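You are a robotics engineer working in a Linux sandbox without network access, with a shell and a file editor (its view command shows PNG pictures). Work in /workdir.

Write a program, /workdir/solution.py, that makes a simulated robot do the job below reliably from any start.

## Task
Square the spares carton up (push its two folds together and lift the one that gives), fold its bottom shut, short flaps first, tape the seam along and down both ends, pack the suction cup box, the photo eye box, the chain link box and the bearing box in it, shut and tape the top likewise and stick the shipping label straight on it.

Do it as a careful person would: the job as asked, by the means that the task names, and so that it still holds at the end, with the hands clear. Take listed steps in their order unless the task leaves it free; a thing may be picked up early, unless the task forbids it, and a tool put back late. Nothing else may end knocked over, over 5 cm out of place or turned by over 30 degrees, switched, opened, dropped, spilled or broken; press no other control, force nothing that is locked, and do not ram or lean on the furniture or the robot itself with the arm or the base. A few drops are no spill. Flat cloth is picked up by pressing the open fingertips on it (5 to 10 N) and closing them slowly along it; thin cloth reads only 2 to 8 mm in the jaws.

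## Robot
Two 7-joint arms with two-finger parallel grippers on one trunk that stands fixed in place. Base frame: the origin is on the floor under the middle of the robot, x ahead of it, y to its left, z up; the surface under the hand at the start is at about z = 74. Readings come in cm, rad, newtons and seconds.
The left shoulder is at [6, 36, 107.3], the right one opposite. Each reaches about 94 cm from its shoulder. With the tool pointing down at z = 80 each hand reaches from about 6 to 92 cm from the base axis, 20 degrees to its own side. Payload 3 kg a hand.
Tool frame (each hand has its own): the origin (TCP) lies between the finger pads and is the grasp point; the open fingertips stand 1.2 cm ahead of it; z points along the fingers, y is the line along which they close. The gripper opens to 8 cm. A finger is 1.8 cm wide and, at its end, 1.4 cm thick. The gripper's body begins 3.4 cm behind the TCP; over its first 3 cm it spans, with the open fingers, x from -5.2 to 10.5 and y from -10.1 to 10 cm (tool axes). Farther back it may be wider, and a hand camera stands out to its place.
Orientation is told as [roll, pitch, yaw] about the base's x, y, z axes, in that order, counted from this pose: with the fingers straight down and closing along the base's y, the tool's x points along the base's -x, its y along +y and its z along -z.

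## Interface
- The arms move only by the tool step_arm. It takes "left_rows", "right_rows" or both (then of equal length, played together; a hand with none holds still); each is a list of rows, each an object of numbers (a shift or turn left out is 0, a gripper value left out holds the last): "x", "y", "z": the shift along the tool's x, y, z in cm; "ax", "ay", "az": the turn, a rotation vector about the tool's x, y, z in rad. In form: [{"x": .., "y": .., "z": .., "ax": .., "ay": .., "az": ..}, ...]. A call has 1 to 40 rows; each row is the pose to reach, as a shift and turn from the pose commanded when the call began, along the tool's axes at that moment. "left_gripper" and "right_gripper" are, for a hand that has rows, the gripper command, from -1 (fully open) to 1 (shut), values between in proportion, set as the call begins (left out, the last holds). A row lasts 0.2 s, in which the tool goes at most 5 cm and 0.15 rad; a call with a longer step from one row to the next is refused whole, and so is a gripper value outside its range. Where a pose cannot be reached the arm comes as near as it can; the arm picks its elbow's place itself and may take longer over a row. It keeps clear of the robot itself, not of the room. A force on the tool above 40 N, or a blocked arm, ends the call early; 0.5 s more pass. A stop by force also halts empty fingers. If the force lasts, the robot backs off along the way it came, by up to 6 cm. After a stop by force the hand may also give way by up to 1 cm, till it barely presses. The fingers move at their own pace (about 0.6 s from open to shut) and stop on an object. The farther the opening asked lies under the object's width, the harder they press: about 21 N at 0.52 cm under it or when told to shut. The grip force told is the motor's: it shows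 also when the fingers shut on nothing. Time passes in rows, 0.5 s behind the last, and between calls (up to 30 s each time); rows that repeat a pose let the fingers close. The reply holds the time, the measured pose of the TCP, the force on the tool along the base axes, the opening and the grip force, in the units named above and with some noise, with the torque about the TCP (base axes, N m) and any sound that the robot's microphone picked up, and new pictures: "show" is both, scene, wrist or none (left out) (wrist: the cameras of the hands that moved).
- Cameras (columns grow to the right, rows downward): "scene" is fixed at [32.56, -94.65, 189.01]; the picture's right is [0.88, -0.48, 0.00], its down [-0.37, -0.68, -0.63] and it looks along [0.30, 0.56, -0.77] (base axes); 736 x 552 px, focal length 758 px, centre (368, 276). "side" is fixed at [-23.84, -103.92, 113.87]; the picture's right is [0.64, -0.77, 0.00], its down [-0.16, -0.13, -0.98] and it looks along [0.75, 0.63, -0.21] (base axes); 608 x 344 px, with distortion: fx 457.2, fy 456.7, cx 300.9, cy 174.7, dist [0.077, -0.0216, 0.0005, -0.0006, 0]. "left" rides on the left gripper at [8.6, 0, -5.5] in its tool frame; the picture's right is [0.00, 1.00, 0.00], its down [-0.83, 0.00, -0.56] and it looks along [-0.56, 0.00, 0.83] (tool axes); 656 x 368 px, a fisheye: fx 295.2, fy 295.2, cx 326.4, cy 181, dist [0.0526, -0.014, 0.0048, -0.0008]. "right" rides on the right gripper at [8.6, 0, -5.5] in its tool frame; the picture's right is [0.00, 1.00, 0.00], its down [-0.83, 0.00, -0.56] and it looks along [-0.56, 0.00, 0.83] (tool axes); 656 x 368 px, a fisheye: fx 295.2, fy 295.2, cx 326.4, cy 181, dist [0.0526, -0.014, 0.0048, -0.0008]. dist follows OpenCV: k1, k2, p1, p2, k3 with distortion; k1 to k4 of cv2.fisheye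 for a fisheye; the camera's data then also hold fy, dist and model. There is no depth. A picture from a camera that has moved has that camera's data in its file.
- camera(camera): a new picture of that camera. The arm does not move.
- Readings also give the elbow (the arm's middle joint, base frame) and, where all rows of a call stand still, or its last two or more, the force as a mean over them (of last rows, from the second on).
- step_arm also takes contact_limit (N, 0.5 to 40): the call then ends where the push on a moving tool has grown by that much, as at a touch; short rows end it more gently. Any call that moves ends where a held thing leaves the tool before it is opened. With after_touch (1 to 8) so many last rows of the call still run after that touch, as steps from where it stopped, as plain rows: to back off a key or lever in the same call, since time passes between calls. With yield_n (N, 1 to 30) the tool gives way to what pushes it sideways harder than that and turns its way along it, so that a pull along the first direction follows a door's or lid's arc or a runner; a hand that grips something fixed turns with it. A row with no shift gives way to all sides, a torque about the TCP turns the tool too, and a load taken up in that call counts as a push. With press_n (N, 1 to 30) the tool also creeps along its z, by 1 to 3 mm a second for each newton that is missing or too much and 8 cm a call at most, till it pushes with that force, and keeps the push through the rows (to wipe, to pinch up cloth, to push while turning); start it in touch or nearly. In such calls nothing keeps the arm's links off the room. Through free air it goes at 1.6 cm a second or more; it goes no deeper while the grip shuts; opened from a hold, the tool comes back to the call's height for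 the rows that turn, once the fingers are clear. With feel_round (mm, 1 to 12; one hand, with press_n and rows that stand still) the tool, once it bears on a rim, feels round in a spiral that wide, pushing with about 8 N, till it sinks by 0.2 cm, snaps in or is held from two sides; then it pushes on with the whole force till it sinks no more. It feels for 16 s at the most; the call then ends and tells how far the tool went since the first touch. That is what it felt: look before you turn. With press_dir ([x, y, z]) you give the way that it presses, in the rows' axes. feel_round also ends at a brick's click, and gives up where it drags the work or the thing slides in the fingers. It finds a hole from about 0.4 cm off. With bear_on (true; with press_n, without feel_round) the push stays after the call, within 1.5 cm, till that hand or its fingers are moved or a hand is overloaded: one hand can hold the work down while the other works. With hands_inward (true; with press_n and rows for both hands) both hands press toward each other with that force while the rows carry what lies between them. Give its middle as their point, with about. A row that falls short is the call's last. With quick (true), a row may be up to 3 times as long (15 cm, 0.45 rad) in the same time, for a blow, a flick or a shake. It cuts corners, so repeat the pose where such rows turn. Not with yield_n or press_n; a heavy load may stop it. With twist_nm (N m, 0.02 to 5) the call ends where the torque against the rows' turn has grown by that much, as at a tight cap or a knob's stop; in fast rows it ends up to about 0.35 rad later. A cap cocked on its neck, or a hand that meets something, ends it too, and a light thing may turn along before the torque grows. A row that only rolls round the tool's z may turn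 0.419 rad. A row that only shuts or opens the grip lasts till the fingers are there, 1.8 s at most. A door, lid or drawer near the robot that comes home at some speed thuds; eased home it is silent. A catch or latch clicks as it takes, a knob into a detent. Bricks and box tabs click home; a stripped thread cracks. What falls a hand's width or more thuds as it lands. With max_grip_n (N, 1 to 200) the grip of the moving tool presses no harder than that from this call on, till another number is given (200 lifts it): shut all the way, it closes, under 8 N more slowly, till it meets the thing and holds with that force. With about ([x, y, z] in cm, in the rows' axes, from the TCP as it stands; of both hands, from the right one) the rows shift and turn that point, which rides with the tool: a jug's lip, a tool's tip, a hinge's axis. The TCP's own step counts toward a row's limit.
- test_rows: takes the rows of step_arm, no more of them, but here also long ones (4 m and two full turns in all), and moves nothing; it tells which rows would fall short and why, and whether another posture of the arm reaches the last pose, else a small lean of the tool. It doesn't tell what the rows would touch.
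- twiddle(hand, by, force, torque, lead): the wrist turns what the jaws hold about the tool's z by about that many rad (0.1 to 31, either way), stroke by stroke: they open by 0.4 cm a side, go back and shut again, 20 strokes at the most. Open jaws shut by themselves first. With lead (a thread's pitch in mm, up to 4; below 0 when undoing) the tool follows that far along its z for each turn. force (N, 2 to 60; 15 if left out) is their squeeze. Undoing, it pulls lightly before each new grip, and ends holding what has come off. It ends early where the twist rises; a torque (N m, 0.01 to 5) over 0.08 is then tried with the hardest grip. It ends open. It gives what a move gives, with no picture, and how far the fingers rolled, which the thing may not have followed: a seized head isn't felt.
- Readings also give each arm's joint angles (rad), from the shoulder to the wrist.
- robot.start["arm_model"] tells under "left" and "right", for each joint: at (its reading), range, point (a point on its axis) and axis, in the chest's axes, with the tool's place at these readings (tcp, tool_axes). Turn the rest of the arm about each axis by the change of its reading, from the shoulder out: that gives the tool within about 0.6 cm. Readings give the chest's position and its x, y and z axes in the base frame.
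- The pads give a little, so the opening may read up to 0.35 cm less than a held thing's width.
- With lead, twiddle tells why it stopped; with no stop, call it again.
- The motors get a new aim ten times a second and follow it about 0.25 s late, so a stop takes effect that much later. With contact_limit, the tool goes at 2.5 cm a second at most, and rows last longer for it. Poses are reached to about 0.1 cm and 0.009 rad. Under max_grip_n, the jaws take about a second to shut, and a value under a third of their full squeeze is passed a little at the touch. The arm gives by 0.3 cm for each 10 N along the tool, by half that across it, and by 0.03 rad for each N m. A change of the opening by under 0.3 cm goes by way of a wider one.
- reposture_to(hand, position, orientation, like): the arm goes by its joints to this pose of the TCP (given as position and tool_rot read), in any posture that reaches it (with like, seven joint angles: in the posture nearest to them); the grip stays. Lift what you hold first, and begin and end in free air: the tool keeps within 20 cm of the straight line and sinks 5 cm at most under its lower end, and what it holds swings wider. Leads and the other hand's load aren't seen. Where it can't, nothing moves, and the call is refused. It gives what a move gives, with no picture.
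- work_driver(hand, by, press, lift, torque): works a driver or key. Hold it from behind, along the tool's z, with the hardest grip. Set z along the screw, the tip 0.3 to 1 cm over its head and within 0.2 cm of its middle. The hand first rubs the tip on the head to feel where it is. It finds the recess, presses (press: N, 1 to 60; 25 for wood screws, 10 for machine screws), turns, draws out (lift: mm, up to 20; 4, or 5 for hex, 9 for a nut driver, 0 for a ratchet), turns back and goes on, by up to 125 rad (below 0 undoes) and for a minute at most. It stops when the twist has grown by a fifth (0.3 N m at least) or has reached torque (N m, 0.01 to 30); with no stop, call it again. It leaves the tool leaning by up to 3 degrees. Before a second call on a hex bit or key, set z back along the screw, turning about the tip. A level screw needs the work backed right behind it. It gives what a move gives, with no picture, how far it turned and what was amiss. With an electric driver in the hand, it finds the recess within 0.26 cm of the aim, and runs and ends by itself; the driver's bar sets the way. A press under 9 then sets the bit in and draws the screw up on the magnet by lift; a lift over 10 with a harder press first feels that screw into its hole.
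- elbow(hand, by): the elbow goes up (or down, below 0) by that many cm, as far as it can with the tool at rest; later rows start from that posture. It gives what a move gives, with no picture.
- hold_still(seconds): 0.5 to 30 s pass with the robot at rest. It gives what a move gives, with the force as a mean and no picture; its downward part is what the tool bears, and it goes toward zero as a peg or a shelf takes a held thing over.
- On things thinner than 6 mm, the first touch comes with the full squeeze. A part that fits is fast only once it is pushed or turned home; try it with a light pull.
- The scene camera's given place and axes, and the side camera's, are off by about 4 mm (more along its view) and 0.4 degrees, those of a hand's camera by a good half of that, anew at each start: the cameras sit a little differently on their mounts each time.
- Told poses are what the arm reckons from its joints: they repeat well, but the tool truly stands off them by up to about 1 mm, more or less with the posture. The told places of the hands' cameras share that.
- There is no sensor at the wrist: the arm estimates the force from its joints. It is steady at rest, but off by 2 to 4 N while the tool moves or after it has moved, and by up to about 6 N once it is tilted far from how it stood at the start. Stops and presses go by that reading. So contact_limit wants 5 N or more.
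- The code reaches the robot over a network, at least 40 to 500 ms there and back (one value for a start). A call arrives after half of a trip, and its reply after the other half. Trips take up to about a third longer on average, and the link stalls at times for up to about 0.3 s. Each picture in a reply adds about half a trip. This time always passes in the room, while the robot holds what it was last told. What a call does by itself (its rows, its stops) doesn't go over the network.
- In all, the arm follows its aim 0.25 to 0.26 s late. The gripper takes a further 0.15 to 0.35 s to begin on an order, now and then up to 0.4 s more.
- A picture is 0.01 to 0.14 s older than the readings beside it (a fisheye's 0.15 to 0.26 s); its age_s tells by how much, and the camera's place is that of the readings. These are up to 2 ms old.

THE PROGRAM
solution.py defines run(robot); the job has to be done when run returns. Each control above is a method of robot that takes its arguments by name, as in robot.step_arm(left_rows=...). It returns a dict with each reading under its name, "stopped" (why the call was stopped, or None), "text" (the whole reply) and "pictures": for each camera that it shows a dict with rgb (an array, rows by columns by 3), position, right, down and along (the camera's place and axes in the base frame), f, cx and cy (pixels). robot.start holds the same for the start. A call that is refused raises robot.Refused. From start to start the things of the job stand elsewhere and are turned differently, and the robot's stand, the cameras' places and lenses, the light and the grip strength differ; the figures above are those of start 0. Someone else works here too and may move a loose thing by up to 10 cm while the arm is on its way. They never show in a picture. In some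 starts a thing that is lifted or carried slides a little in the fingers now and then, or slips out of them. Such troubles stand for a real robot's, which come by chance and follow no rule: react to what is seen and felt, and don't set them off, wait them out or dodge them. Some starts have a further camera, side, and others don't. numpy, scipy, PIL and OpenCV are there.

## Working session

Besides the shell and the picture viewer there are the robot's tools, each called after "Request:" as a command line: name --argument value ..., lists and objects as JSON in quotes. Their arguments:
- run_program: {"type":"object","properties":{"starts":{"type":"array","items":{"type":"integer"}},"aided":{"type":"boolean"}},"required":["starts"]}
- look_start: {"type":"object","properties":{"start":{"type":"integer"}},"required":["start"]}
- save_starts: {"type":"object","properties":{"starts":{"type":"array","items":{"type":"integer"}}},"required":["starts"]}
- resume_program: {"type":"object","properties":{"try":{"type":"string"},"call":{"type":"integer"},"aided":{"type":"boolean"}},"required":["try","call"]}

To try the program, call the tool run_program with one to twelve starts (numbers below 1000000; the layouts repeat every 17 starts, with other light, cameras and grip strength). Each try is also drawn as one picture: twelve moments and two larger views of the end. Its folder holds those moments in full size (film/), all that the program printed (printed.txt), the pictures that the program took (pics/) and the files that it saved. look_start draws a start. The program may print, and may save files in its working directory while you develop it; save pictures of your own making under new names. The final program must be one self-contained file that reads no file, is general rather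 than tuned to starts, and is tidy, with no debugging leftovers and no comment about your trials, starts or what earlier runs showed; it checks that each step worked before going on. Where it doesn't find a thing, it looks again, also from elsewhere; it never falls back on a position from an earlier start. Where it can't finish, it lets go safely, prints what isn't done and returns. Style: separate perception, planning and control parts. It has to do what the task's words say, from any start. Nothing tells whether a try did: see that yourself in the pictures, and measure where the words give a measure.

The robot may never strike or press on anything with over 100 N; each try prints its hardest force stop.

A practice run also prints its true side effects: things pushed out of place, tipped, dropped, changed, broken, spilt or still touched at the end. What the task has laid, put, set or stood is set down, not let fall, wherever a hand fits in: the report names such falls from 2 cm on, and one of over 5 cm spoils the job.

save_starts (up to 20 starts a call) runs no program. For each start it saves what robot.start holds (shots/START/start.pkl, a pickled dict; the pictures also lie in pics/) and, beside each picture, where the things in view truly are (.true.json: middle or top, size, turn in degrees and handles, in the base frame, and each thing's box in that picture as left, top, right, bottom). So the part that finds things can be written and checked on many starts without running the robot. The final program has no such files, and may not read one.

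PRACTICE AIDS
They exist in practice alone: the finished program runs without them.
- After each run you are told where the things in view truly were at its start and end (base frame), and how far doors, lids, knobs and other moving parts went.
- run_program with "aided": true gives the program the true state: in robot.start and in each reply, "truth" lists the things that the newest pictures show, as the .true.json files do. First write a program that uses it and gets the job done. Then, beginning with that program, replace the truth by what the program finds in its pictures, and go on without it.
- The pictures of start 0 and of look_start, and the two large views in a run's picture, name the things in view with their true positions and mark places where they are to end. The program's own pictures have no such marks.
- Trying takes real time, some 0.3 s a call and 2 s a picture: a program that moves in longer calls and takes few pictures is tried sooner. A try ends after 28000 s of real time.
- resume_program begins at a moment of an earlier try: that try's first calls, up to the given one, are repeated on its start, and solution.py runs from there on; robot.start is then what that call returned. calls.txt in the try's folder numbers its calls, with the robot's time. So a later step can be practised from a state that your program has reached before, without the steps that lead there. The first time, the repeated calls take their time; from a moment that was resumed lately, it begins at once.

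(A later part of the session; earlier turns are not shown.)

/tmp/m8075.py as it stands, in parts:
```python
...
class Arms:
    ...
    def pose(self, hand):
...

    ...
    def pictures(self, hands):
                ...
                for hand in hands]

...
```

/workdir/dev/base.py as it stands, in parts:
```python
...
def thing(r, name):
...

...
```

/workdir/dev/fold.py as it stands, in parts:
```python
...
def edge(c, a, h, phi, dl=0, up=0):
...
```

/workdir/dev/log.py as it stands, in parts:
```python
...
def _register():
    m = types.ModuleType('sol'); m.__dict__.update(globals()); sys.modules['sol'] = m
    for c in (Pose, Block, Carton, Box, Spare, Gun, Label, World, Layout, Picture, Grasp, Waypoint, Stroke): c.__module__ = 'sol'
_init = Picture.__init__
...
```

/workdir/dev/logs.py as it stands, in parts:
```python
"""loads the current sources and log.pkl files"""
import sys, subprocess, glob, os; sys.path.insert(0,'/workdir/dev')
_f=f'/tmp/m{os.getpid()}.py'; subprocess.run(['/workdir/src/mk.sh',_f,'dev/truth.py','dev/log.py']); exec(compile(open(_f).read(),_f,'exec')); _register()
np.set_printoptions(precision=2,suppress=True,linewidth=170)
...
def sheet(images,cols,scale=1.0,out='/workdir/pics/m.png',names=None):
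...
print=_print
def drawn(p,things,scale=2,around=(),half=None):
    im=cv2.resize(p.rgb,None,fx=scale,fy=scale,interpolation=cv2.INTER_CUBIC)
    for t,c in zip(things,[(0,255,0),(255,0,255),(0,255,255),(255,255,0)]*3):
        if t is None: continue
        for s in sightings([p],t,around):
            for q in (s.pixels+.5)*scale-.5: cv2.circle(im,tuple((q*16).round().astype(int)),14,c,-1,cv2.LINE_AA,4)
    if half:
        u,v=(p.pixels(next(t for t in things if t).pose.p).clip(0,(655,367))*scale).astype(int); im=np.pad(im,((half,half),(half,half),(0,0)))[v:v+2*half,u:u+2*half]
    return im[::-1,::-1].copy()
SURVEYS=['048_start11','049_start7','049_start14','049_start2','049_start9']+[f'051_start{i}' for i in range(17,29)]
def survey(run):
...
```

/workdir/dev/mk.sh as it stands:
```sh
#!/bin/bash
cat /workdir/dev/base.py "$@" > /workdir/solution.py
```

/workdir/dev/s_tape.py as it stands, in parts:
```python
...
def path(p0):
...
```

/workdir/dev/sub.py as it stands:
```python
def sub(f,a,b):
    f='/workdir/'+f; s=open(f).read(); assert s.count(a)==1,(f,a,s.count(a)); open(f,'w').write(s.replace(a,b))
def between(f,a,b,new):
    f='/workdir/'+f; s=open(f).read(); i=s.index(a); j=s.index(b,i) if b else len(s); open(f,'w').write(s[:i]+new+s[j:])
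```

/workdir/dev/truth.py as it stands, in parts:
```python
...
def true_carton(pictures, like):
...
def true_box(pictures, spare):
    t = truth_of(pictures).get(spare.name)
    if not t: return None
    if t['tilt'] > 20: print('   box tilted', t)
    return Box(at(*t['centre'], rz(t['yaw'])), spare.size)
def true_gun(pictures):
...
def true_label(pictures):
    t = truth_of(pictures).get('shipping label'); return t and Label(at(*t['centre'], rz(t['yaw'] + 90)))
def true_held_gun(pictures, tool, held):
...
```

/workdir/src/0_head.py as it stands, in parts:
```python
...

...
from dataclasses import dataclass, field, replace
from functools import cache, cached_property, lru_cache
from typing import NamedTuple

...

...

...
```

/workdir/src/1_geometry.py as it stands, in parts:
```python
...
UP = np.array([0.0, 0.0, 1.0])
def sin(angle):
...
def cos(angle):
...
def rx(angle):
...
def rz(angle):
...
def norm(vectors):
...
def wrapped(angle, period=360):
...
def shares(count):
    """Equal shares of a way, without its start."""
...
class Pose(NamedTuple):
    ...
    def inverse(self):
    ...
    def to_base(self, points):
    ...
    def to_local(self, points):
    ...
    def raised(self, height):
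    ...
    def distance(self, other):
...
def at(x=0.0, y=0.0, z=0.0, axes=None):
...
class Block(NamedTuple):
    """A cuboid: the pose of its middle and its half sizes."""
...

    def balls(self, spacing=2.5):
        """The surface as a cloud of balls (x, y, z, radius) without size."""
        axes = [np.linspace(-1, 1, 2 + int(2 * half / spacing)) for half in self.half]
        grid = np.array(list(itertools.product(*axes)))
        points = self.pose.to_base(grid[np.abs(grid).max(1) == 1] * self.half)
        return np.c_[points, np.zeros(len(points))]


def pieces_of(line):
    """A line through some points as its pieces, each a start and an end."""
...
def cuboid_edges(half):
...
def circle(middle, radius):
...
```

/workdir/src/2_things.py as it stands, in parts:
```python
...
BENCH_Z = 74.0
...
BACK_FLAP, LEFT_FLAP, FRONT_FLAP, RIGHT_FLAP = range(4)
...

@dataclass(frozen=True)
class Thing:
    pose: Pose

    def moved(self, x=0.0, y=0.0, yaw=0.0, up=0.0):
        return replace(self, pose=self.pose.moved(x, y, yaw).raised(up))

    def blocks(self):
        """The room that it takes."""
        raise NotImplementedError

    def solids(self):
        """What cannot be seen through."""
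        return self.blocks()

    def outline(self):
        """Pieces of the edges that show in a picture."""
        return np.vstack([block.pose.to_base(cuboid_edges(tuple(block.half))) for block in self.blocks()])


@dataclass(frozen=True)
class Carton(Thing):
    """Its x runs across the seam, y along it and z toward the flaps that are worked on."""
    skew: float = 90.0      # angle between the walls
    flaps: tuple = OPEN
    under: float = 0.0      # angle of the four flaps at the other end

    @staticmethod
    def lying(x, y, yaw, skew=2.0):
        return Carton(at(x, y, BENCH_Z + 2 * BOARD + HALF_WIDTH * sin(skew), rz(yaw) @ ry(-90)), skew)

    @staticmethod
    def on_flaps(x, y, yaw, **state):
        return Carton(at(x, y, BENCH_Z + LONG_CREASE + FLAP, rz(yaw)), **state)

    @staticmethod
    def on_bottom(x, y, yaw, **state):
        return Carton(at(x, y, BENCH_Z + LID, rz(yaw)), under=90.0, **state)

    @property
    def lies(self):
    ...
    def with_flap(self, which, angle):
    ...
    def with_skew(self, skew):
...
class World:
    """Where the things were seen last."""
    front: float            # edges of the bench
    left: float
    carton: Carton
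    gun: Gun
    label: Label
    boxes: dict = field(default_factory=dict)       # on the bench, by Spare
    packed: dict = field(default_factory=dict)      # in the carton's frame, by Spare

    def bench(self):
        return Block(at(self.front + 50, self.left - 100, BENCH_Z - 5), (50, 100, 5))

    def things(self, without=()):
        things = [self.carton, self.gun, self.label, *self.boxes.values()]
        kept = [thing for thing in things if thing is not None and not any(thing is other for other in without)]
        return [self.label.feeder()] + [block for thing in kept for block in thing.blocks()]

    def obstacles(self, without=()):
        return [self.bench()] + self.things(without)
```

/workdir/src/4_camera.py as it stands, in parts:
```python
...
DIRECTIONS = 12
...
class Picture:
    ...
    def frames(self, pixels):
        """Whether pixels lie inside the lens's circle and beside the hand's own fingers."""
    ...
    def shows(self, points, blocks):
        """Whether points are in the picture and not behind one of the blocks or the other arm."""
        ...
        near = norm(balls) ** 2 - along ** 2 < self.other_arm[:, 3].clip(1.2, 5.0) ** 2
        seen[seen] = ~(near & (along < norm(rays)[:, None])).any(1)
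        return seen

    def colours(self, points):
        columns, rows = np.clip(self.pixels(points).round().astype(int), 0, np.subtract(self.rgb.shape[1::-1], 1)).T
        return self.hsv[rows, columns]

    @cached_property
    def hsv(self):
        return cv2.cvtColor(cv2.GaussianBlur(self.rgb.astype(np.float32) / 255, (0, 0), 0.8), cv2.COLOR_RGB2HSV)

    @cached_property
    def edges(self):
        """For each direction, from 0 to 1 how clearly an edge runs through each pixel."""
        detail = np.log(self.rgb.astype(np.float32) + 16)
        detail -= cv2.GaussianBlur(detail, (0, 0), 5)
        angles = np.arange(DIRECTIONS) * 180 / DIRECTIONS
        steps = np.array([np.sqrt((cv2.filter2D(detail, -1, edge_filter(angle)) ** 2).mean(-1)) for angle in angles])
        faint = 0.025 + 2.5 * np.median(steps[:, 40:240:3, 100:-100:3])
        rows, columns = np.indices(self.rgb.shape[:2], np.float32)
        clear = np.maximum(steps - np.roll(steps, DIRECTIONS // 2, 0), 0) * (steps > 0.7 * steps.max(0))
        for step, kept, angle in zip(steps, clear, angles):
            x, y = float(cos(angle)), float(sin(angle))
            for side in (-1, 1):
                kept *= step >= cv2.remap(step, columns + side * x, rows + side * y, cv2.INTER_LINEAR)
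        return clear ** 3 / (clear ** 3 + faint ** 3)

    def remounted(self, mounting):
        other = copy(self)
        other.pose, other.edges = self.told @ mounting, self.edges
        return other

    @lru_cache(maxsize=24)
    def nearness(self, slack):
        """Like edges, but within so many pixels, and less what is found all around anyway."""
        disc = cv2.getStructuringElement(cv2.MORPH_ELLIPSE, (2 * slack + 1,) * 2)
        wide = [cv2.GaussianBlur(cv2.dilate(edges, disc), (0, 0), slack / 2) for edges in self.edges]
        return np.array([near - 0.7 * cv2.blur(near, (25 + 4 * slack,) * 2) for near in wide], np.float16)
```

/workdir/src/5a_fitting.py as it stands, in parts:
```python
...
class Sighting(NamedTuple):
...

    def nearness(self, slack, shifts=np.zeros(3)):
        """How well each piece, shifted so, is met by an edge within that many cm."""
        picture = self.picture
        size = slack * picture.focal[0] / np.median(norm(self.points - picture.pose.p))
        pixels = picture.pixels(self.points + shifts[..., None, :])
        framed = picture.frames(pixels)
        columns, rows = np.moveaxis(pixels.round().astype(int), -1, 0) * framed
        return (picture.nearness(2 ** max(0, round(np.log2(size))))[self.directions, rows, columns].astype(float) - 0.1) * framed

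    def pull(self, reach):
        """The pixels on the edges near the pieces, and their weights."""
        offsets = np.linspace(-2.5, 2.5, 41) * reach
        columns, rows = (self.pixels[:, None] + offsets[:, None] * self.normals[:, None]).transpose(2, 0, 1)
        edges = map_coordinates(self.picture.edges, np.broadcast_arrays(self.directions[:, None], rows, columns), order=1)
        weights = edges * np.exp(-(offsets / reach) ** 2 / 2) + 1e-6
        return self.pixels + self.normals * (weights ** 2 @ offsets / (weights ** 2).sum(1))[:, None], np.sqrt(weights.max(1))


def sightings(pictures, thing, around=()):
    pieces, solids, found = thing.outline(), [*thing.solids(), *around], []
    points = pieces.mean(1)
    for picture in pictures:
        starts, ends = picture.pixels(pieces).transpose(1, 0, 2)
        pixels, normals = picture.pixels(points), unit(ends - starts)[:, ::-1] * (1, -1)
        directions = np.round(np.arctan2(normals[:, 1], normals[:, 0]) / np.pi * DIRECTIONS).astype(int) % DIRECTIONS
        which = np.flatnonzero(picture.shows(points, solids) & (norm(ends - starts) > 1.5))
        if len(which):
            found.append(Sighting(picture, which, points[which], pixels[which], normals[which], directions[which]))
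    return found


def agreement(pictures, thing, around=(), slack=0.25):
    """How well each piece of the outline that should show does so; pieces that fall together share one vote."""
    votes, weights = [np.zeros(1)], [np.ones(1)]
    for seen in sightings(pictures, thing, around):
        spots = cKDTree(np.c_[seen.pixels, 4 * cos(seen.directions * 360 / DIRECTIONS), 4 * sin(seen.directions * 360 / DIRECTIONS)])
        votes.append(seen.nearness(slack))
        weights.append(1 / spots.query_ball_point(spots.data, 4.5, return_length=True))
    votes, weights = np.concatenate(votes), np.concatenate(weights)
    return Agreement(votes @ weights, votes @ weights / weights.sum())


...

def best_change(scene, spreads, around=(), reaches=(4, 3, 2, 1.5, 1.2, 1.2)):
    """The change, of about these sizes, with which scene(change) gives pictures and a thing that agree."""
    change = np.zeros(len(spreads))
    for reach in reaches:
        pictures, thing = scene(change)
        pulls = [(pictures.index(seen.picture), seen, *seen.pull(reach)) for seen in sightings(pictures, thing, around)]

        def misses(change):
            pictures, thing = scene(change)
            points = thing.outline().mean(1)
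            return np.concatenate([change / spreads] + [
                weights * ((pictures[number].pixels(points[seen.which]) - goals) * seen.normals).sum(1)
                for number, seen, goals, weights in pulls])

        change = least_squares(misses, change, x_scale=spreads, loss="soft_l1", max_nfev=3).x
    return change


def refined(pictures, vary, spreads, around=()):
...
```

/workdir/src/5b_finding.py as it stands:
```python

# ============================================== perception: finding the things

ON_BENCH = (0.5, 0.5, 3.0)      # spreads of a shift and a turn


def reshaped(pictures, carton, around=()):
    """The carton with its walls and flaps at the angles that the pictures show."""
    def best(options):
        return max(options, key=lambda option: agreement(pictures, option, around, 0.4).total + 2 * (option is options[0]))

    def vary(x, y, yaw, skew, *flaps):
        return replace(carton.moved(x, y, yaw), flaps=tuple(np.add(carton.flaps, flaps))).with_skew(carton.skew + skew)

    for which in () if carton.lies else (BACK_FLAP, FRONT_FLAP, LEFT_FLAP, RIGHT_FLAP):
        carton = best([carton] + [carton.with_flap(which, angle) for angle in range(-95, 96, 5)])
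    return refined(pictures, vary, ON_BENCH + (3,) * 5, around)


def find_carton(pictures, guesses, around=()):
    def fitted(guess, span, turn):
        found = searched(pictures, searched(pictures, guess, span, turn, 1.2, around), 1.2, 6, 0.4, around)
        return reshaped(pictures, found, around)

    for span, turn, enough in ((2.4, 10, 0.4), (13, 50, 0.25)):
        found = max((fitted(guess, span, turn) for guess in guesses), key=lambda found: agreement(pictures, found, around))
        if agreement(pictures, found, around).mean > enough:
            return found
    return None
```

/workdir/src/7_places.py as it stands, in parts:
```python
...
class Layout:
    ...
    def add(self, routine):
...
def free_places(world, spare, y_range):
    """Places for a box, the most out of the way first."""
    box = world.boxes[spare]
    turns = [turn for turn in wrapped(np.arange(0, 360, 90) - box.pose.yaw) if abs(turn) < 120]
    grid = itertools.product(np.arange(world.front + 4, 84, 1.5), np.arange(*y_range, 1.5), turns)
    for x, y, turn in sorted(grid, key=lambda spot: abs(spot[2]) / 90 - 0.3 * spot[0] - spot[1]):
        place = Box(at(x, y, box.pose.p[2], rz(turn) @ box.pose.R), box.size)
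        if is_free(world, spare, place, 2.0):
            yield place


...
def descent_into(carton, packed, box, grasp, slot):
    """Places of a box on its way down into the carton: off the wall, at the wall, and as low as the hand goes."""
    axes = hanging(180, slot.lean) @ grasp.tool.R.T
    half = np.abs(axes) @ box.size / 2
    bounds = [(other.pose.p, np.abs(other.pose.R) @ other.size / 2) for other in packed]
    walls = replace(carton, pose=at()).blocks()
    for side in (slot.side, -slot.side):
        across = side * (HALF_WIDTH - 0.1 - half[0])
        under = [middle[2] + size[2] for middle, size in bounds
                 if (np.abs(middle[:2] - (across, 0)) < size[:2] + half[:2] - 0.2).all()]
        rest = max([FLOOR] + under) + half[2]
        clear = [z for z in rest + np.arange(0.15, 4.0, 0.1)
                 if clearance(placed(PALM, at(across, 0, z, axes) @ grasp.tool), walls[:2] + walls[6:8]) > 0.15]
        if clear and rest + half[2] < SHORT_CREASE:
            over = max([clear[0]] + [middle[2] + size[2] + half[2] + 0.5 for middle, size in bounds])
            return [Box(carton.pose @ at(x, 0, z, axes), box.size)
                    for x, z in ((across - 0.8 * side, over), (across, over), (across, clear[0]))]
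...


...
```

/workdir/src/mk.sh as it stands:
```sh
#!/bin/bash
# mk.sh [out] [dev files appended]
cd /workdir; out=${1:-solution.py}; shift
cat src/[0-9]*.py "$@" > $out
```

View /workdir/pics/m.png

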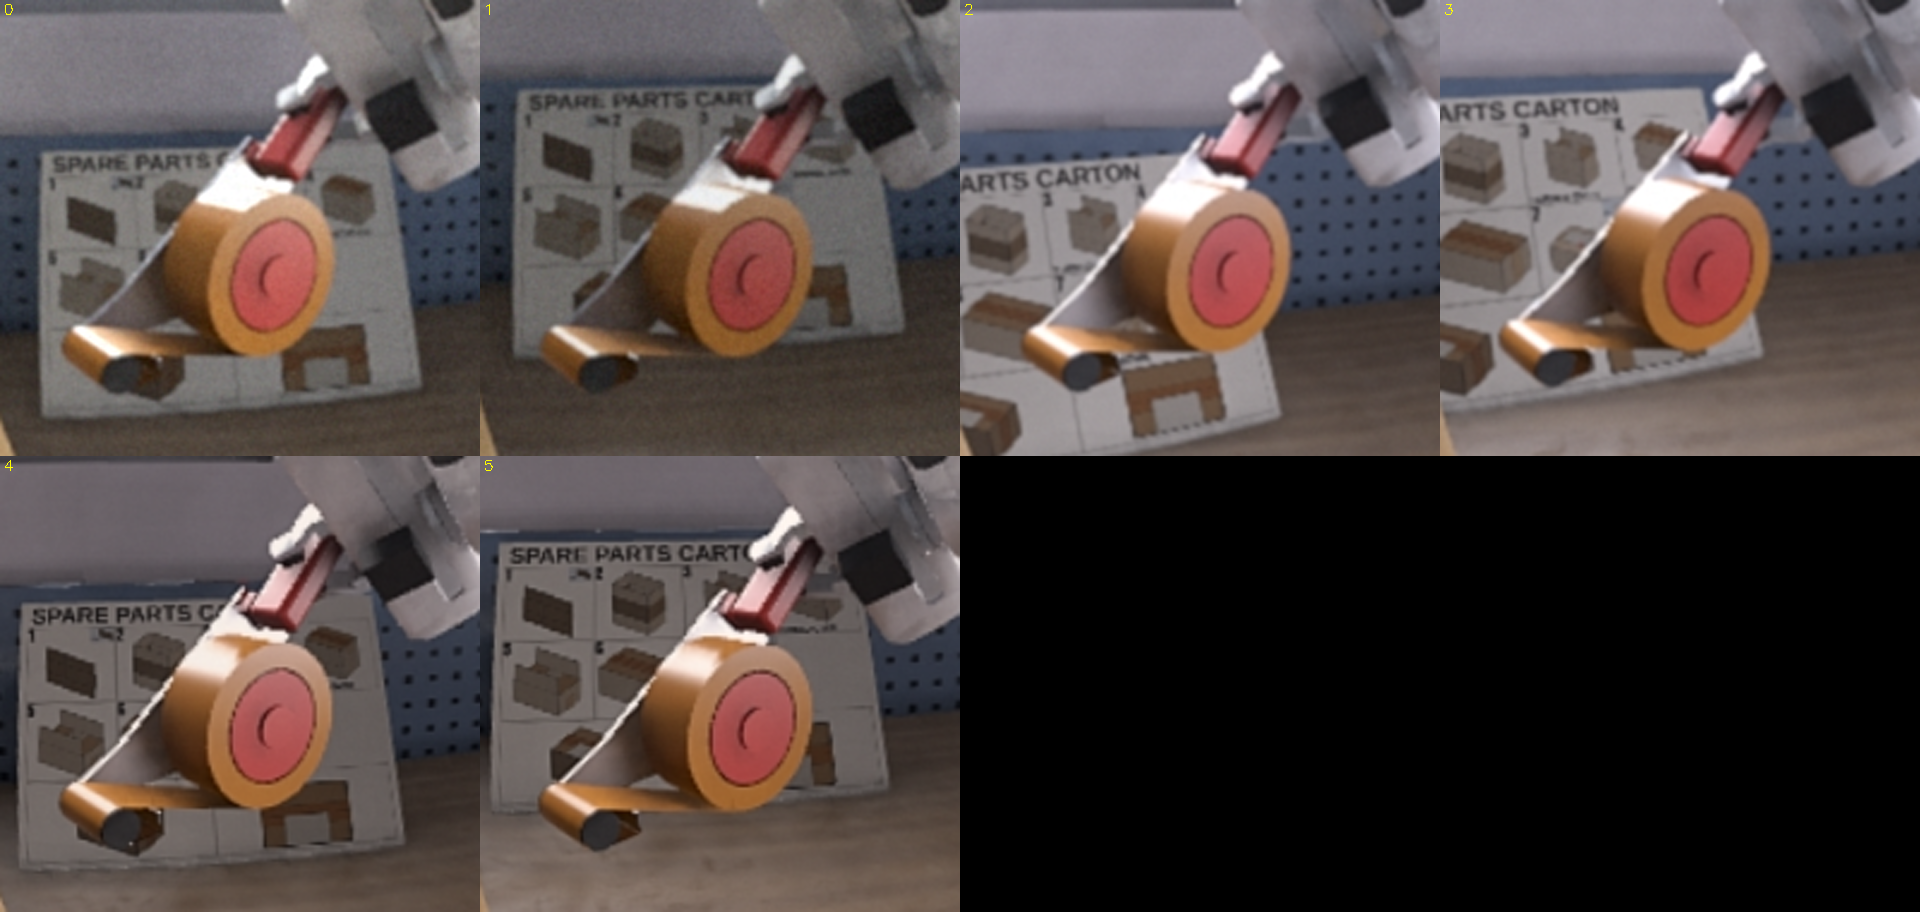

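```bash
cd /workdir && cp -r src /tmp/src_ctx8_start && cat > /tmp/e.py <<'E'
import sys; sys.path.insert(0,'/workdir/dev')
from sub import *
f='src/2_things.py'
between(f,'@dataclass(frozen=True)\nclass Thing','@dataclass(frozen=True)\nclass Carton','''class Paint(NamedTuple):
    """Ranges of hue, of saturation and of brightness as a share of a picture's usual one."""
    hue: tuple = (-180, 360)
    saturation: tuple = (-1, 2)
    brightness: tuple = (0.1, 99)


BLUE, YELLOW = Paint((200, 250), (0.3, 2)), Paint((36, 62), (0.52, 2))
GREEN, RED = Paint((85, 175), (0.2, 2)), Paint((-18, 14), (0.33, 2))
TAPE, CARD = Paint((20, 38), (0.57, 2)), Paint((24, 42), (0.29, 0.56), (1.1, 99))
WHITE, BLACK = Paint(saturation=(-1, 0.13), brightness=(1.3, 99)), Paint(saturation=(-1, 0.3), brightness=(-1, 1.15))


@dataclass(frozen=True)
class Thing:
    pose: Pose

    def moved(self, x=0.0, y=0.0, yaw=0.0, up=0.0):
        return replace(self, pose=self.pose.moved(x, y, yaw).raised(up))

    def slid(self, pivot, x=0.0, y=0.0, turn=0.0):
        """Shifted along a pivot's x and y and turned about its z."""
        return replace(self, pose=pivot @ at(x, y, 0, rz(turn)) @ pivot.inverse() @ self.pose)

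    def blocks(self):
        """The room that it takes."""
        raise NotImplementedError

    def solids(self):
        """What cannot be seen through."""
        return self.blocks()

    def outline(self):
        """Pieces of the edges that show in a picture."""
        return np.vstack([block.edges() for block in self.blocks()])

    def paintwork(self):
        """Points of the surface, by their paint."""
        return {}


''')
between(f,'@dataclass(frozen=True)\nclass Box','@dataclass\nclass World','''@dataclass(frozen=True)
class Box(Thing):
    size: tuple
    paint: Paint

    def blocks(self):
        return [Block(self.pose, np.array(self.size) / 2)]

    def frame(self, inset):
        length, width, height = np.array(self.size) / 2
        return Block(self.pose @ at(z=height), (length - inset, width - inset, 0)).edges()

    def outline(self):
        """The largest face bears a pale panel."""
        return np.vstack([super().outline()] + [self.frame(0.45)] * (self.size[2] == min(self.size)))

    def paintwork(self):
        sides = [self.frame(0).mean(1) - share * self.size[2] * self.pose.R[:, 2] for share in (0.2, 0.8)]
        return {self.paint: np.vstack([self.frame(0.2).mean(1), *sides])}

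    def turned_like(self, other):
        """The same box, told by those of its axes that are nearest to another's."""
        quarters = int(round((other.pose.yaw - self.pose.yaw) / 90))
        length, width, height = self.size
        return replace(self.moved(yaw=90 * quarters), size=(width, length, height) if quarters % 2 else self.size)


class Spare(NamedTuple):
    name: str
    size: tuple
    paint: Paint


SPARES = SUCTION_CUPS, PHOTO_EYE, CHAIN_LINKS, BEARINGS = (
    Spare("suction cup box", (8.5, 4.8, 3.6), BLUE),
    Spare("photo eye box", (9.0, 4.4, 3.0), YELLOW),
    Spare("chain link box", (7.0, 4.5, 2.6), GREEN),
    Spare("bearing box", (5.2, 5.0, 3.4), RED),
)


@dataclass(frozen=True)
class Gun(Thing):
    """Its x runs from the handle to the head and z along the roll's axis."""
    HEIGHT, HALF_TAPE = 2.9, 2.4
    HANDLE = Block(at(-8.85, -1.75), (6.5, 1.15, 1.6))
    ROLL, ROLL_RADIUS, HUB_RADIUS = np.array([3.6, 0.8, 0.0]), 5.35, 3.75
    ROLLER, ROLLER_RADIUS = np.array([14.15, -5.05, 0.0]), 1.2
    STRAND = np.linspace((8.6, -2.0, 0), (13.0, -5.7, 0), 6)

    def parts(self, *parts):
        return [Block(self.pose @ part.pose, part.half) for part in (self.HANDLE, *parts)]

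    def blocks(self):
        return self.parts(Block(at(*self.ROLL), (5.0, 5.0, 2.7)), Block(at(11.5, -3.7), (3.8, 2.5, 2.7)))

    def solids(self):
        return self.parts(Block(at(*self.ROLLER), (0.85, 0.85, self.HALF_TAPE)),
                          *(Block(at(*self.ROLL, rz(turn)), (4.85, 2.0, self.HALF_TAPE)) for turn in range(0, 180, 45)))

    def outline(self):
        tape = np.vstack([circle(self.ROLL, self.ROLL_RADIUS), circle(self.ROLLER, self.ROLLER_RADIUS), pieces_of(self.STRAND)])
        side = self.HALF_TAPE * UP
        return self.pose.to_base(np.vstack([tape + side, tape - side, circle(self.ROLL + side, self.HUB_RADIUS), self.HANDLE.edges()]))

    def paintwork(self):
        def rings(*rings):
            return np.vstack([circle(self.ROLL + height * UP, radius)[:, 0] for radius, height in rings])

        red = np.vstack([self.HANDLE.balls(1.1)[::3, :3], rings((2.8, self.HALF_TAPE))])
        tape = rings((4.5, self.HALF_TAPE), (self.ROLL_RADIUS, 1.0), (self.ROLL_RADIUS, -1.0))
        return {RED: self.pose.to_base(red), TAPE: self.pose.to_base(tape)}


@dataclass(frozen=True)
class Label(Thing):
    """Its x runs from the end that stands out of the feeder to the other."""
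    HALF = (5.7, 3.8, 0.02)

    def blocks(self):
        return [Block(self.pose, self.HALF)]

    def paintwork(self):
        return {WHITE: Block(self.pose @ at(z=0.03), (5.2, 3.3, 0)).edges().mean(1)}


@dataclass(frozen=True)
class Feeder(Thing):
    """Told by the pose of the label that it offers."""
    HEIGHT = 7.5

    def blocks(self):
        return [Block(self.pose @ at(2.6, 0, -self.HEIGHT / 2), (5.8, 6.0, self.HEIGHT / 2 - 0.05)), *Label(self.pose).blocks()]

    def paintwork(self):
        beside = np.vstack([np.linspace((-1.5, y, 0), (7.5, y, 0), 10) for y in (-4.9, 4.9)])
        return {**Label(self.pose).paintwork(), BLACK: self.pose.to_base(beside)}


''')
sub(f,"    label: Label\n","    feeder: Feeder\n")
between(f,"    def things(self, without","    def obstacles",'''    def things(self, without=()):
        things = [self.carton, self.gun, self.feeder, *self.boxes.values()]
        kept = [thing for thing in things if thing is not None and not any(thing is other for other in without)]
        return [block for thing in kept for block in thing.blocks()]

''')
f='src/1_geometry.py'
sub(f,"    def balls(self, spacing","""    def edges(self):
        return self.pose.to_base(cuboid_edges(tuple(self.half)))

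    def balls(self, spacing""")
f='src/7_places.py'
sub(f,"place = Box(at(x, y, box.pose.p[2], rz(turn) @ box.pose.R), box.size)","place = box.moved(*(x, y) - box.pose.p[:2], turn)")
sub(f,"[Box(carton.pose @ at(x, 0, z, axes), box.size)","[replace(box, pose=carton.pose @ at(x, 0, z, axes))")
f='src/4_camera.py'
between(f,"    def colours(self","    @cached_property\n    def edges",'''    def read(self, layers, points, which=0):
        """The values of a layer of this picture at some points, and whether these are in its frame."""
        pixels = self.pixels(points)
        framed = self.frames(pixels)
        columns, rows = np.moveaxis(pixels.round().astype(int), -1, 0) * framed
        return layers[which, rows, columns] / 100, framed

    @lru_cache(maxsize=64)
    def tint(self, paint):
        """From 0 to 100, how well each pixel fits a paint."""
        hue, saturation, value = cv2.split(cv2.cvtColor(cv2.GaussianBlur(self.rgb.astype(np.float32), (0, 0), 0.8), cv2.COLOR_RGB2HSV))
        tint = 100
        for level, (low, high), blur in zip((wrapped(hue - 100) + 100, saturation, value / np.median(value[:260, 100:-100])), paint, (6, 0.08, 0.15)):
            tint = tint * np.clip(0.5 + np.minimum(level - low, high - level) / blur, 0, 1)
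        return tint[None].astype(np.uint8)

''')
sub(f,"from 0 to 1 how clearly","from 0 to 100 how clearly")
sub(f,"return clear ** 3 / (clear ** 3 + faint ** 3)","return (100 * clear ** 3 / (clear ** 3 + faint ** 3)).astype(np.uint8)")
sub(f,"for near in wide], np.float16)","for near in wide], np.int8)")
sub(f,"@lru_cache(maxsize=24)","@lru_cache(maxsize=32)")
f='src/5a_fitting.py'
between(f,"    def nearness(self, slack","    def pull",'''    def nearness(self, slack, shifts=np.zeros(3)):
        """How well each piece, shifted so, is met by an edge within that many cm."""
        picture = self.picture
        size = slack * picture.focal[0] / np.median(norm(self.points - picture.pose.p))
        layers = picture.nearness(2 ** max(0, round(np.log2(size))))
        near, framed = picture.read(layers, self.points + shifts[..., None, :], self.directions)
        return (near - 0.1) * framed

''')
sub(f,"rows, columns), order=1)","rows, columns), float, order=1) / 100")
between(f,"def sightings(pictures","    for picture in pictures:\n        starts",'''def sightings(pictures, pieces, solids):
    points, found = pieces.mean(1), []
''')
between(f,"def agreement(","def best_change",'''def outline_in(pictures, thing, around):
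    return sightings(pictures, thing.outline(), [*thing.solids(), *around])


def paint_in(pictures, paintwork, solids, shifts=np.zeros((1, 3))):
    """For each shift, how well those points of some paintwork that should show have their paint."""
    found = [np.zeros((len(shifts), 0))]
    for picture, (paint, points) in itertools.product(pictures, paintwork.items()):
        tint, framed = picture.read(picture.tint(paint), points[picture.shows(points, solids)] + shifts[:, None])
        found.append(np.where(framed, tint, np.nan))
    return np.hstack(found)


class Agreement(NamedTuple):
    total: float
    edges: float    # means, from 0 to 1
    paint: float


def agreement(pictures, thing, around=(), slack=0.25):
    """How well the pictures show a thing; pieces of its outline that fall together share one vote."""
    votes, weights = [np.zeros(8)], [np.ones(8)]
    for seen in outline_in(pictures, thing, around):
        spots = cKDTree(np.c_[seen.pixels, 4 * cos(seen.directions * 360 / DIRECTIONS), 4 * sin(seen.directions * 360 / DIRECTIONS)])
        votes.append(seen.nearness(slack))
        weights.append(1 / spots.query_ball_point(spots.data, 4.5, return_length=True))
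    votes, weights = np.concatenate(votes), np.concatenate(weights)
    tints = paint_in(pictures, thing.paintwork(), [*thing.solids(), *around])
    return Agreement(votes @ weights + (tints - 0.3).sum(), votes @ weights / weights.sum(), tints.sum() / (tints.size + 4))


def searched(pictures, thing, span, turn, step, around=(), pivot=None):
    """The thing shifted and turned, in steps, to where it agrees best with the pictures."""
    pivot = pivot or at(*thing.pose.p)
    line = np.arange(-round(span / step), round(span / step) + 1) * step
    shifts = np.array([(x, y, 0) for x in line for y in line if np.hypot(x, y) <= span + step / 2])
    radius = norm(pivot.to_local(thing.outline().mean(1))[:, :2]).mean()
    best, best_score = thing, -np.inf
    for angle in np.linspace(-turn, turn, 1 + 2 * int(np.ceil(np.radians(turn) * radius / step))):
        turned, moves = thing.slid(pivot, turn=angle), shifts @ pivot.R.T
        scores = np.nansum(paint_in(pictures, turned.paintwork(), [*turned.solids(), *around], moves) - 0.3, 1) - 0.01 * norm(shifts)
        scores += sum(seen.nearness(0.6 * step, moves).sum(1) for seen in outline_in(pictures, turned, around))
        if scores.max() > best_score:
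            best, best_score = thing.slid(pivot, *shifts[scores.argmax(), :2], angle), scores.max()
    return best


''')
sub(f,"for seen in sightings(pictures, thing, around)]","for seen in outline_in(pictures, thing, around)]")
open('/workdir/src/5b_finding.py','w').write('''

# ============================================== perception: finding the things

SLIGHTLY = (0.5, 0.5, 3.0)      # spreads of a shift and a turn
BENCH_GRID = np.dstack(np.mgrid[50:105:0.5, -105:55:0.5])


def likely_places(pictures, paint, height, radius, count):
    """Middles of the patches of a paint, of about that radius, at a height over the bench."""
    points = np.dstack([BENCH_GRID, np.full(BENCH_GRID.shape[:2], BENCH_Z + height)])
    votes, weights = 0.0, 0.1
    for picture in pictures:
        tint, framed = picture.read(picture.tint(paint), points)
        weight = framed * (45 / norm(points - picture.pose.p).clip(min=45)) ** 2
        votes, weights = votes + weight * tint, weights + weight
    patches = cv2.GaussianBlur(votes / weights, (0, 0), 1.4 * radius) - cv2.GaussianBlur(votes / weights, (0, 0), 3 * radius)
    peaks = (patches == cv2.dilate(patches, np.ones((9, 9)))) & (patches > max(0.012, 0.15 * patches.max()))
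    return points[peaks][np.argsort(-patches[peaks])[:count]]


def nearest_views(pictures, thing, around, count=3):
    points = thing.outline().mean(1)
    return sorted(pictures, key=lambda picture: -picture.shows(points, around).sum() / picture.pose.distance(thing.pose))[:count]


def best_fit(pictures, guesses, span, turn, around=(), pivot=None, least=(0.15, 0.25)):
    """The best of some guesses at a rigid thing, fitted; None unless its edges and its paint agree at least so well."""
    def fitted(guess):
        views = nearest_views(pictures, guess, around)
        return searched(views, searched(views, guess, span, turn, 0.8, around, pivot), 0.6, 8, 0.3, around, pivot)

    found = max(map(fitted, guesses), key=lambda found: agreement(pictures, found, around), default=None)
    if found is None:
        return None
    found = refined(pictures, partial(found.slid, pivot or at(*found.pose.p)), SLIGHTLY, around)
    return found if np.greater(agreement(pictures, found, around)[1:], least).all() else None


def ways_to_lie(spare, x, y, ground):
    sizes = [spare.size[first:] + spare.size[:first] for first in range(3)]
    return [Box(at(x, y, ground + size[2] / 2), size, spare.paint) for size in sizes]


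def find_box(pictures, spare, around=()):
    places = likely_places(pictures, spare.paint, 0.7 * spare.size[2], 3.0, 4)
    return best_fit(pictures, [box for x, y, _ in places for box in ways_to_lie(spare, x, y, BENCH_Z)], 3.2, 90, around)


def find_gun(pictures, around=()):
    guns = (Gun(at(*place, rx(side)) @ at(*-Gun.ROLL)) for place in likely_places(pictures, TAPE, 4.0, 5.0, 3) for side in (0, 180))
    guns = [searched(nearest_views(pictures, gun, around), gun, 4.5, 180, 1.5, around, at(*gun.pose.to_base(Gun.ROLL))) for gun in guns]
    return best_fit(pictures, guns, 1.6, 10, around)


def find_feeder(pictures, around=()):
    return best_fit(pictures, [Feeder(at(*place)) for place in likely_places(pictures, WHITE, Feeder.HEIGHT, 4.0, 4)], 3.2, 70, around)


def find_held(pictures, thing, tool):
    """A thing between the fingers, where it may have slid and turned."""
    return best_fit(pictures, [thing], 2.4, 25, pivot=tool @ at(axes=rx(90)))


def reshaped(pictures, carton, around=()):
    """The carton with its walls and flaps at the angles that the pictures show."""
    def best(options):
        return max(options, key=lambda option: agreement(pictures, option, around, 0.4).total + 2 * (option is options[0]))

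    def vary(x, y, yaw, skew, *flaps):
        return replace(carton.moved(x, y, yaw), flaps=tuple(np.add(carton.flaps, flaps))).with_skew(carton.skew + skew)

    for which in () if carton.lies else (BACK_FLAP, FRONT_FLAP, LEFT_FLAP, RIGHT_FLAP):
        carton = best([carton] + [carton.with_flap(which, angle) for angle in range(-95, 96, 5)])
    return refined(pictures, vary, SLIGHTLY + (3,) * 5, around)


def find_carton(pictures, guesses, around=()):
    def fitted(guess, span, turn):
        views = nearest_views(pictures, guess, around)
        return reshaped(views, searched(views, searched(views, guess, span, turn, 1.2, around), 1.2, 6, 0.4, around), around)

    for span, turn, enough in ((2.4, 10, 0.3), (13, 50, 0.22)):
        found = max((fitted(guess, span, turn) for guess in guesses), key=lambda found: agreement(pictures, found, around))
        if agreement(pictures, found, around).edges > enough:
            return found
    return None


def find_flat_carton(pictures):
    guesses = [Carton.lying(x, y, 0) for x, y, _ in likely_places(pictures, CARD, 1.0, 10.0, 2)]
    return best_fit(pictures, [searched(nearest_views(pictures, guess, ()), guess, 6, 60, 1.5) for guess in guesses], 1.6, 6, least=(0.2, -1))


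def find_bench_edge(pictures, start, end, farthest):
    """The share of the way to `farthest` at which a line on the bench's level meets an edge."""
    way = shares(norm(farthest) / 0.25)
    line = pieces_of(np.linspace((*start, BENCH_Z), (*end, BENCH_Z), 60))
    return way[sum(seen.nearness(0.3, way[:, None] * farthest).sum(1) for seen in sightings(pictures, line, ())).argmax()]
''')
sub('src/0_head.py',"cached_property, lru_cache","cached_property, lru_cache, partial")
sub('dev/truth.py',"rz(t['yaw'])), spare.size)","rz(t['yaw'])), spare.size, spare.paint)")
sub('dev/truth.py',"t and Label(","t and Feeder(")
sub('dev/truth.py',"    if t['tilt'] > 20: print('   box tilted', t)\n","")
sub('dev/logs.py',"sightings([p],t,around)","outline_in([p],t,around)")
sub('dev/log.py',"Gun, Label, World","Gun, Label, Feeder, Paint, World")
E
python3 /tmp/e.py; cat > dev/p_survey.py <<'E'
exec(open('/workdir/dev/logs.py').read())
def err(f,t,P,around=(),period=360):
    if f is None: return 'NONE'
    if isinstance(f,Box): 
        f=f.turned_like(t)
        if abs(np.subtract(f.size,t.size)).max()>.3: return f'SIZE{f.size}'
    a=agreement(P,f,around); return f'{f.pose.distance(t.pose):.2f}/{f.pose.angle(t.pose):.1f}({a.edges:.2f},{a.paint:.2f})'
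for r in SURVEYS[int(sys.argv[1])::2]:
    P=survey(r); t0=time.time(); out=[]; T=[]
    [p.edges for p in P]; T.append(time.time())
    c=find_flat_carton(P); out.append('C '+err(c,true_carton(P,Carton(at(),2)),P)); T.append(time.time())
    g=find_gun(P); out.append('G '+err(g,true_gun(P),P)); T.append(time.time())
    l=find_feeder(P); out.append('L '+err(l,true_label(P),P)); T.append(time.time())
    for s in SPARES: out.append(err(find_box(P,s,l.blocks()),true_box(P,s),P,l.blocks()))
    print(r[9:],*out,np.diff([t0]+T+[time.time()]).round(),flush=True)
E
export OMP_NUM_THREADS=1; (python3 dev/p_survey.py 0 > /tmp/a.txt 2>&1 & python3 dev/p_survey.py 1 > /tmp/b.txt 2>&1; wait); cat /tmp/a.txt /tmp/b.txt
```

```text
11 C 0.08/0.0(0.46,0.00) G 1.33/0.7(0.30,0.72) L 0.21/0.6(0.37,0.94) 0.19/0.0(0.40,0.83) 0.15/0.1(0.44,0.58) 0.32/0.8(0.45,0.82) 0.08/0.4(0.46,0.74) [3. 1. 5. 4. 8.]
14 C 0.23/0.0(0.46,0.00) G 1.66/0.2(0.26,0.71) L 0.15/0.1(0.38,0.95) 0.08/0.3(0.37,0.83) 0.08/0.6(0.41,0.77) 0.14/0.6(0.36,0.80) 0.34/1.4(0.44,0.78) [3. 1. 2. 1. 5.]
9 C 0.16/0.2(0.45,0.00) G 1.17/0.9(0.30,0.75) L 0.22/0.8(0.24,0.97) 0.15/0.3(0.42,0.84) 0.14/1.2(0.46,0.89) 0.21/1.0(0.39,0.81) 0.05/1.2(0.44,0.90) [3. 2. 2. 1. 4.]
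18 C 0.24/0.2(0.41,0.00) G 1.33/2.3(0.22,0.65) L 0.35/0.8(0.30,0.87) 0.40/0.2(0.43,0.72) 0.57/0.3(0.40,0.78) 0.38/0.7(0.42,0.59) 0.35/2.3(0.40,0.79) [3. 1. 4. 2. 4.]
20 C 0.31/0.4(0.44,0.00) G 1.41/1.4(0.28,0.81) L 0.39/0.7(0.34,0.99) 0.23/2.2(0.36,0.77) 0.17/0.5(0.40,0.65) 0.22/0.6(0.33,0.75) 0.22/0.2(0.42,0.77) [3. 1. 1. 1. 4.]
22 C 0.39/0.2(0.43,0.00) G 1.56/1.1(0.28,0.78) L 0.38/1.1(0.32,0.97) 0.45/0.8(0.44,0.86) 0.43/0.1(0.49,0.80) 0.32/0.8(0.42,0.74) 0.33/0.3(0.46,0.81) [4. 2. 3. 1. 3.]
24 C 0.56/0.7(0.41,0.00) G 1.47/0.4(0.31,0.76) L 0.23/0.8(0.20,0.92) 0.24/1.6(0.33,0.73) 0.27/2.4(0.34,0.38) 0.36/0.2(0.32,0.61) 0.19/4.4(0.26,0.58) [3. 2. 2. 2. 3.]
26 C 0.22/0.1(0.45,0.00) G 1.37/0.7(0.23,0.67) L 0.04/0.3(0.33,0.97) 0.03/0.1(0.41,0.89) 0.07/0.4(0.45,0.86) 0.06/0.3(0.46,0.84) 0.03/0.1(0.45,0.90) [3. 1. 2. 1. 3.]
28 C 0.13/0.2(0.46,0.00) G 1.39/0.9(0.36,0.76) L 0.46/0.5(0.36,0.91) 0.08/0.1(0.39,0.77) 0.22/0.0(0.41,0.57) 0.11/1.0(0.44,0.71) 0.15/0.8(0.45,0.77) [3. 1. 2. 1. 3.]
7 C 0.06/0.2(0.46,0.00) G 1.67/0.8(0.35,0.73) L 0.10/0.0(0.30,0.98) 0.14/0.2(0.36,0.83) 0.28/1.0(0.37,0.71) 0.11/0.1(0.34,0.84) 0.21/1.1(0.41,0.76) [3. 2. 1. 1. 3.]
2 C 0.19/0.3(0.43,0.00) G 1.41/0.4(0.27,0.75) L 0.18/1.2(0.28,0.98) 0.21/0.2(0.45,0.78) 0.22/0.1(0.43,0.76) 0.21/0.7(0.41,0.72) 0.34/2.0(0.45,0.72) [3. 2. 1. 1. 3.]
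17 C 0.18/0.0(0.41,0.00) G 1.45/0.8(0.27,0.75) L 0.36/0.0(0.30,0.94) 0.36/0.1(0.45,0.78) 0.12/1.2(0.42,0.72) 0.19/0.5(0.44,0.76) 0.24/0.5(0.40,0.76) [4. 2. 1. 1. 4.]
19 C 0.18/0.1(0.40,0.00) G 1.27/0.4(0.30,0.67) L 0.20/0.6(0.23,0.90) NONE 0.14/0.0(0.37,0.65) 0.11/0.8(0.33,0.79) 0.18/0.8(0.39,0.71) [4. 2. 1. 1. 3.]
21 C 0.37/0.0(0.40,0.00) G 1.79/1.0(0.22,0.74) L 0.32/0.0(0.25,0.79) 0.69/0.7(0.38,0.71) 0.28/2.2(0.35,0.56) 0.23/0.1(0.35,0.70) 0.04/0.5(0.31,0.69) [3. 2. 1. 1. 3.]
23 C 0.19/0.2(0.45,0.00) G 1.51/1.4(0.33,0.74) L 0.32/0.1(0.33,0.98) 0.28/0.6(0.43,0.85) 0.44/0.0(0.42,0.59) 0.17/0.2(0.36,0.68) 0.23/0.3(0.38,0.71) [3. 1. 2. 2. 4.]
25 C 0.10/0.1(0.46,0.00) G 2.30/1.9(0.25,0.76) L 0.39/0.2(0.31,0.98) 0.24/0.2(0.42,0.81) 0.29/0.2(0.49,0.89) 0.21/1.6(0.40,0.89) 0.35/0.4(0.45,0.88) [3. 2. 1. 1. 3.]
27 C 0.38/0.2(0.40,0.00) G 1.25/0.5(0.37,0.76) L 0.37/0.6(0.34,0.87) 0.10/0.2(0.39,0.56) 0.24/0.6(0.39,0.62) 0.36/0.8(0.28,0.50) 0.32/0.8(0.33,0.62) [4. 2. 2. 2. 4.]
```

```bash
cd /workdir && python3 - <<'E'
import sys; sys.path.insert(0,'/workdir/dev')
from sub import *
sub('src/5b_finding.py',"likely_places(pictures, TAPE, 4.0, 5.0, 3)","likely_places(pictures, TAPE, Gun.HEIGHT, 5.0, 3)")
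E
cat > /tmp/a.py <<'E'
exec(open('/workdir/dev/logs.py').read())
P=survey('051_start19'); print(likely_places(P,BLUE,2.5,3,9).round().tolist())
ims=[]
for p in (P[0],P[4]): ims.append(np.dstack([p.tint(k)[0] for k in (TAPE,CARD,BLUE)])[::-1,::-1]*2)
p=P[3]; ims.append(cv2.resize(drawn(p,[find_gun(P)],3,half=328)[100:556],(656,368)))
sheet(ims,3)
for r in SURVEYS:
    P=survey(r); print(r[9:], 48+16*find_bench_edge(P,(48,-70),(48,20),np.array([16,0,0])), 15+45*find_bench_edge(P,(60,15),(105,15),np.array([0,45,0])),end='; ')
E
python3 /tmp/a.py
```

```text
[[50.0, 42.0, 76.0], [50.0, -80.0, 76.0], [67.0, -105.0, 76.0], [60.0, -105.0, 76.0], [86.0, 40.0, 76.0], [63.0, -6.0, 76.0], [96.0, 38.0, 76.0], [104.0, 38.0, 76.0], [94.0, -14.0, 76.0]]
11 54.25 47.75; 7 54.25 27.75; 14 54.25 33.0; 2 54.0 37.75; 9 54.0 47.75; 17 54.0 37.75; 18 54.25 47.0; 19 54.0 37.5; 20 54.25 32.75; 21 54.0 33.0; 22 54.0 47.0; 23 54.0 27.5; 24 53.75 28.25; 25 54.25 32.5; 26 54.0 47.75; 27 54.0 37.5; 28 53.75 48.0; 
```

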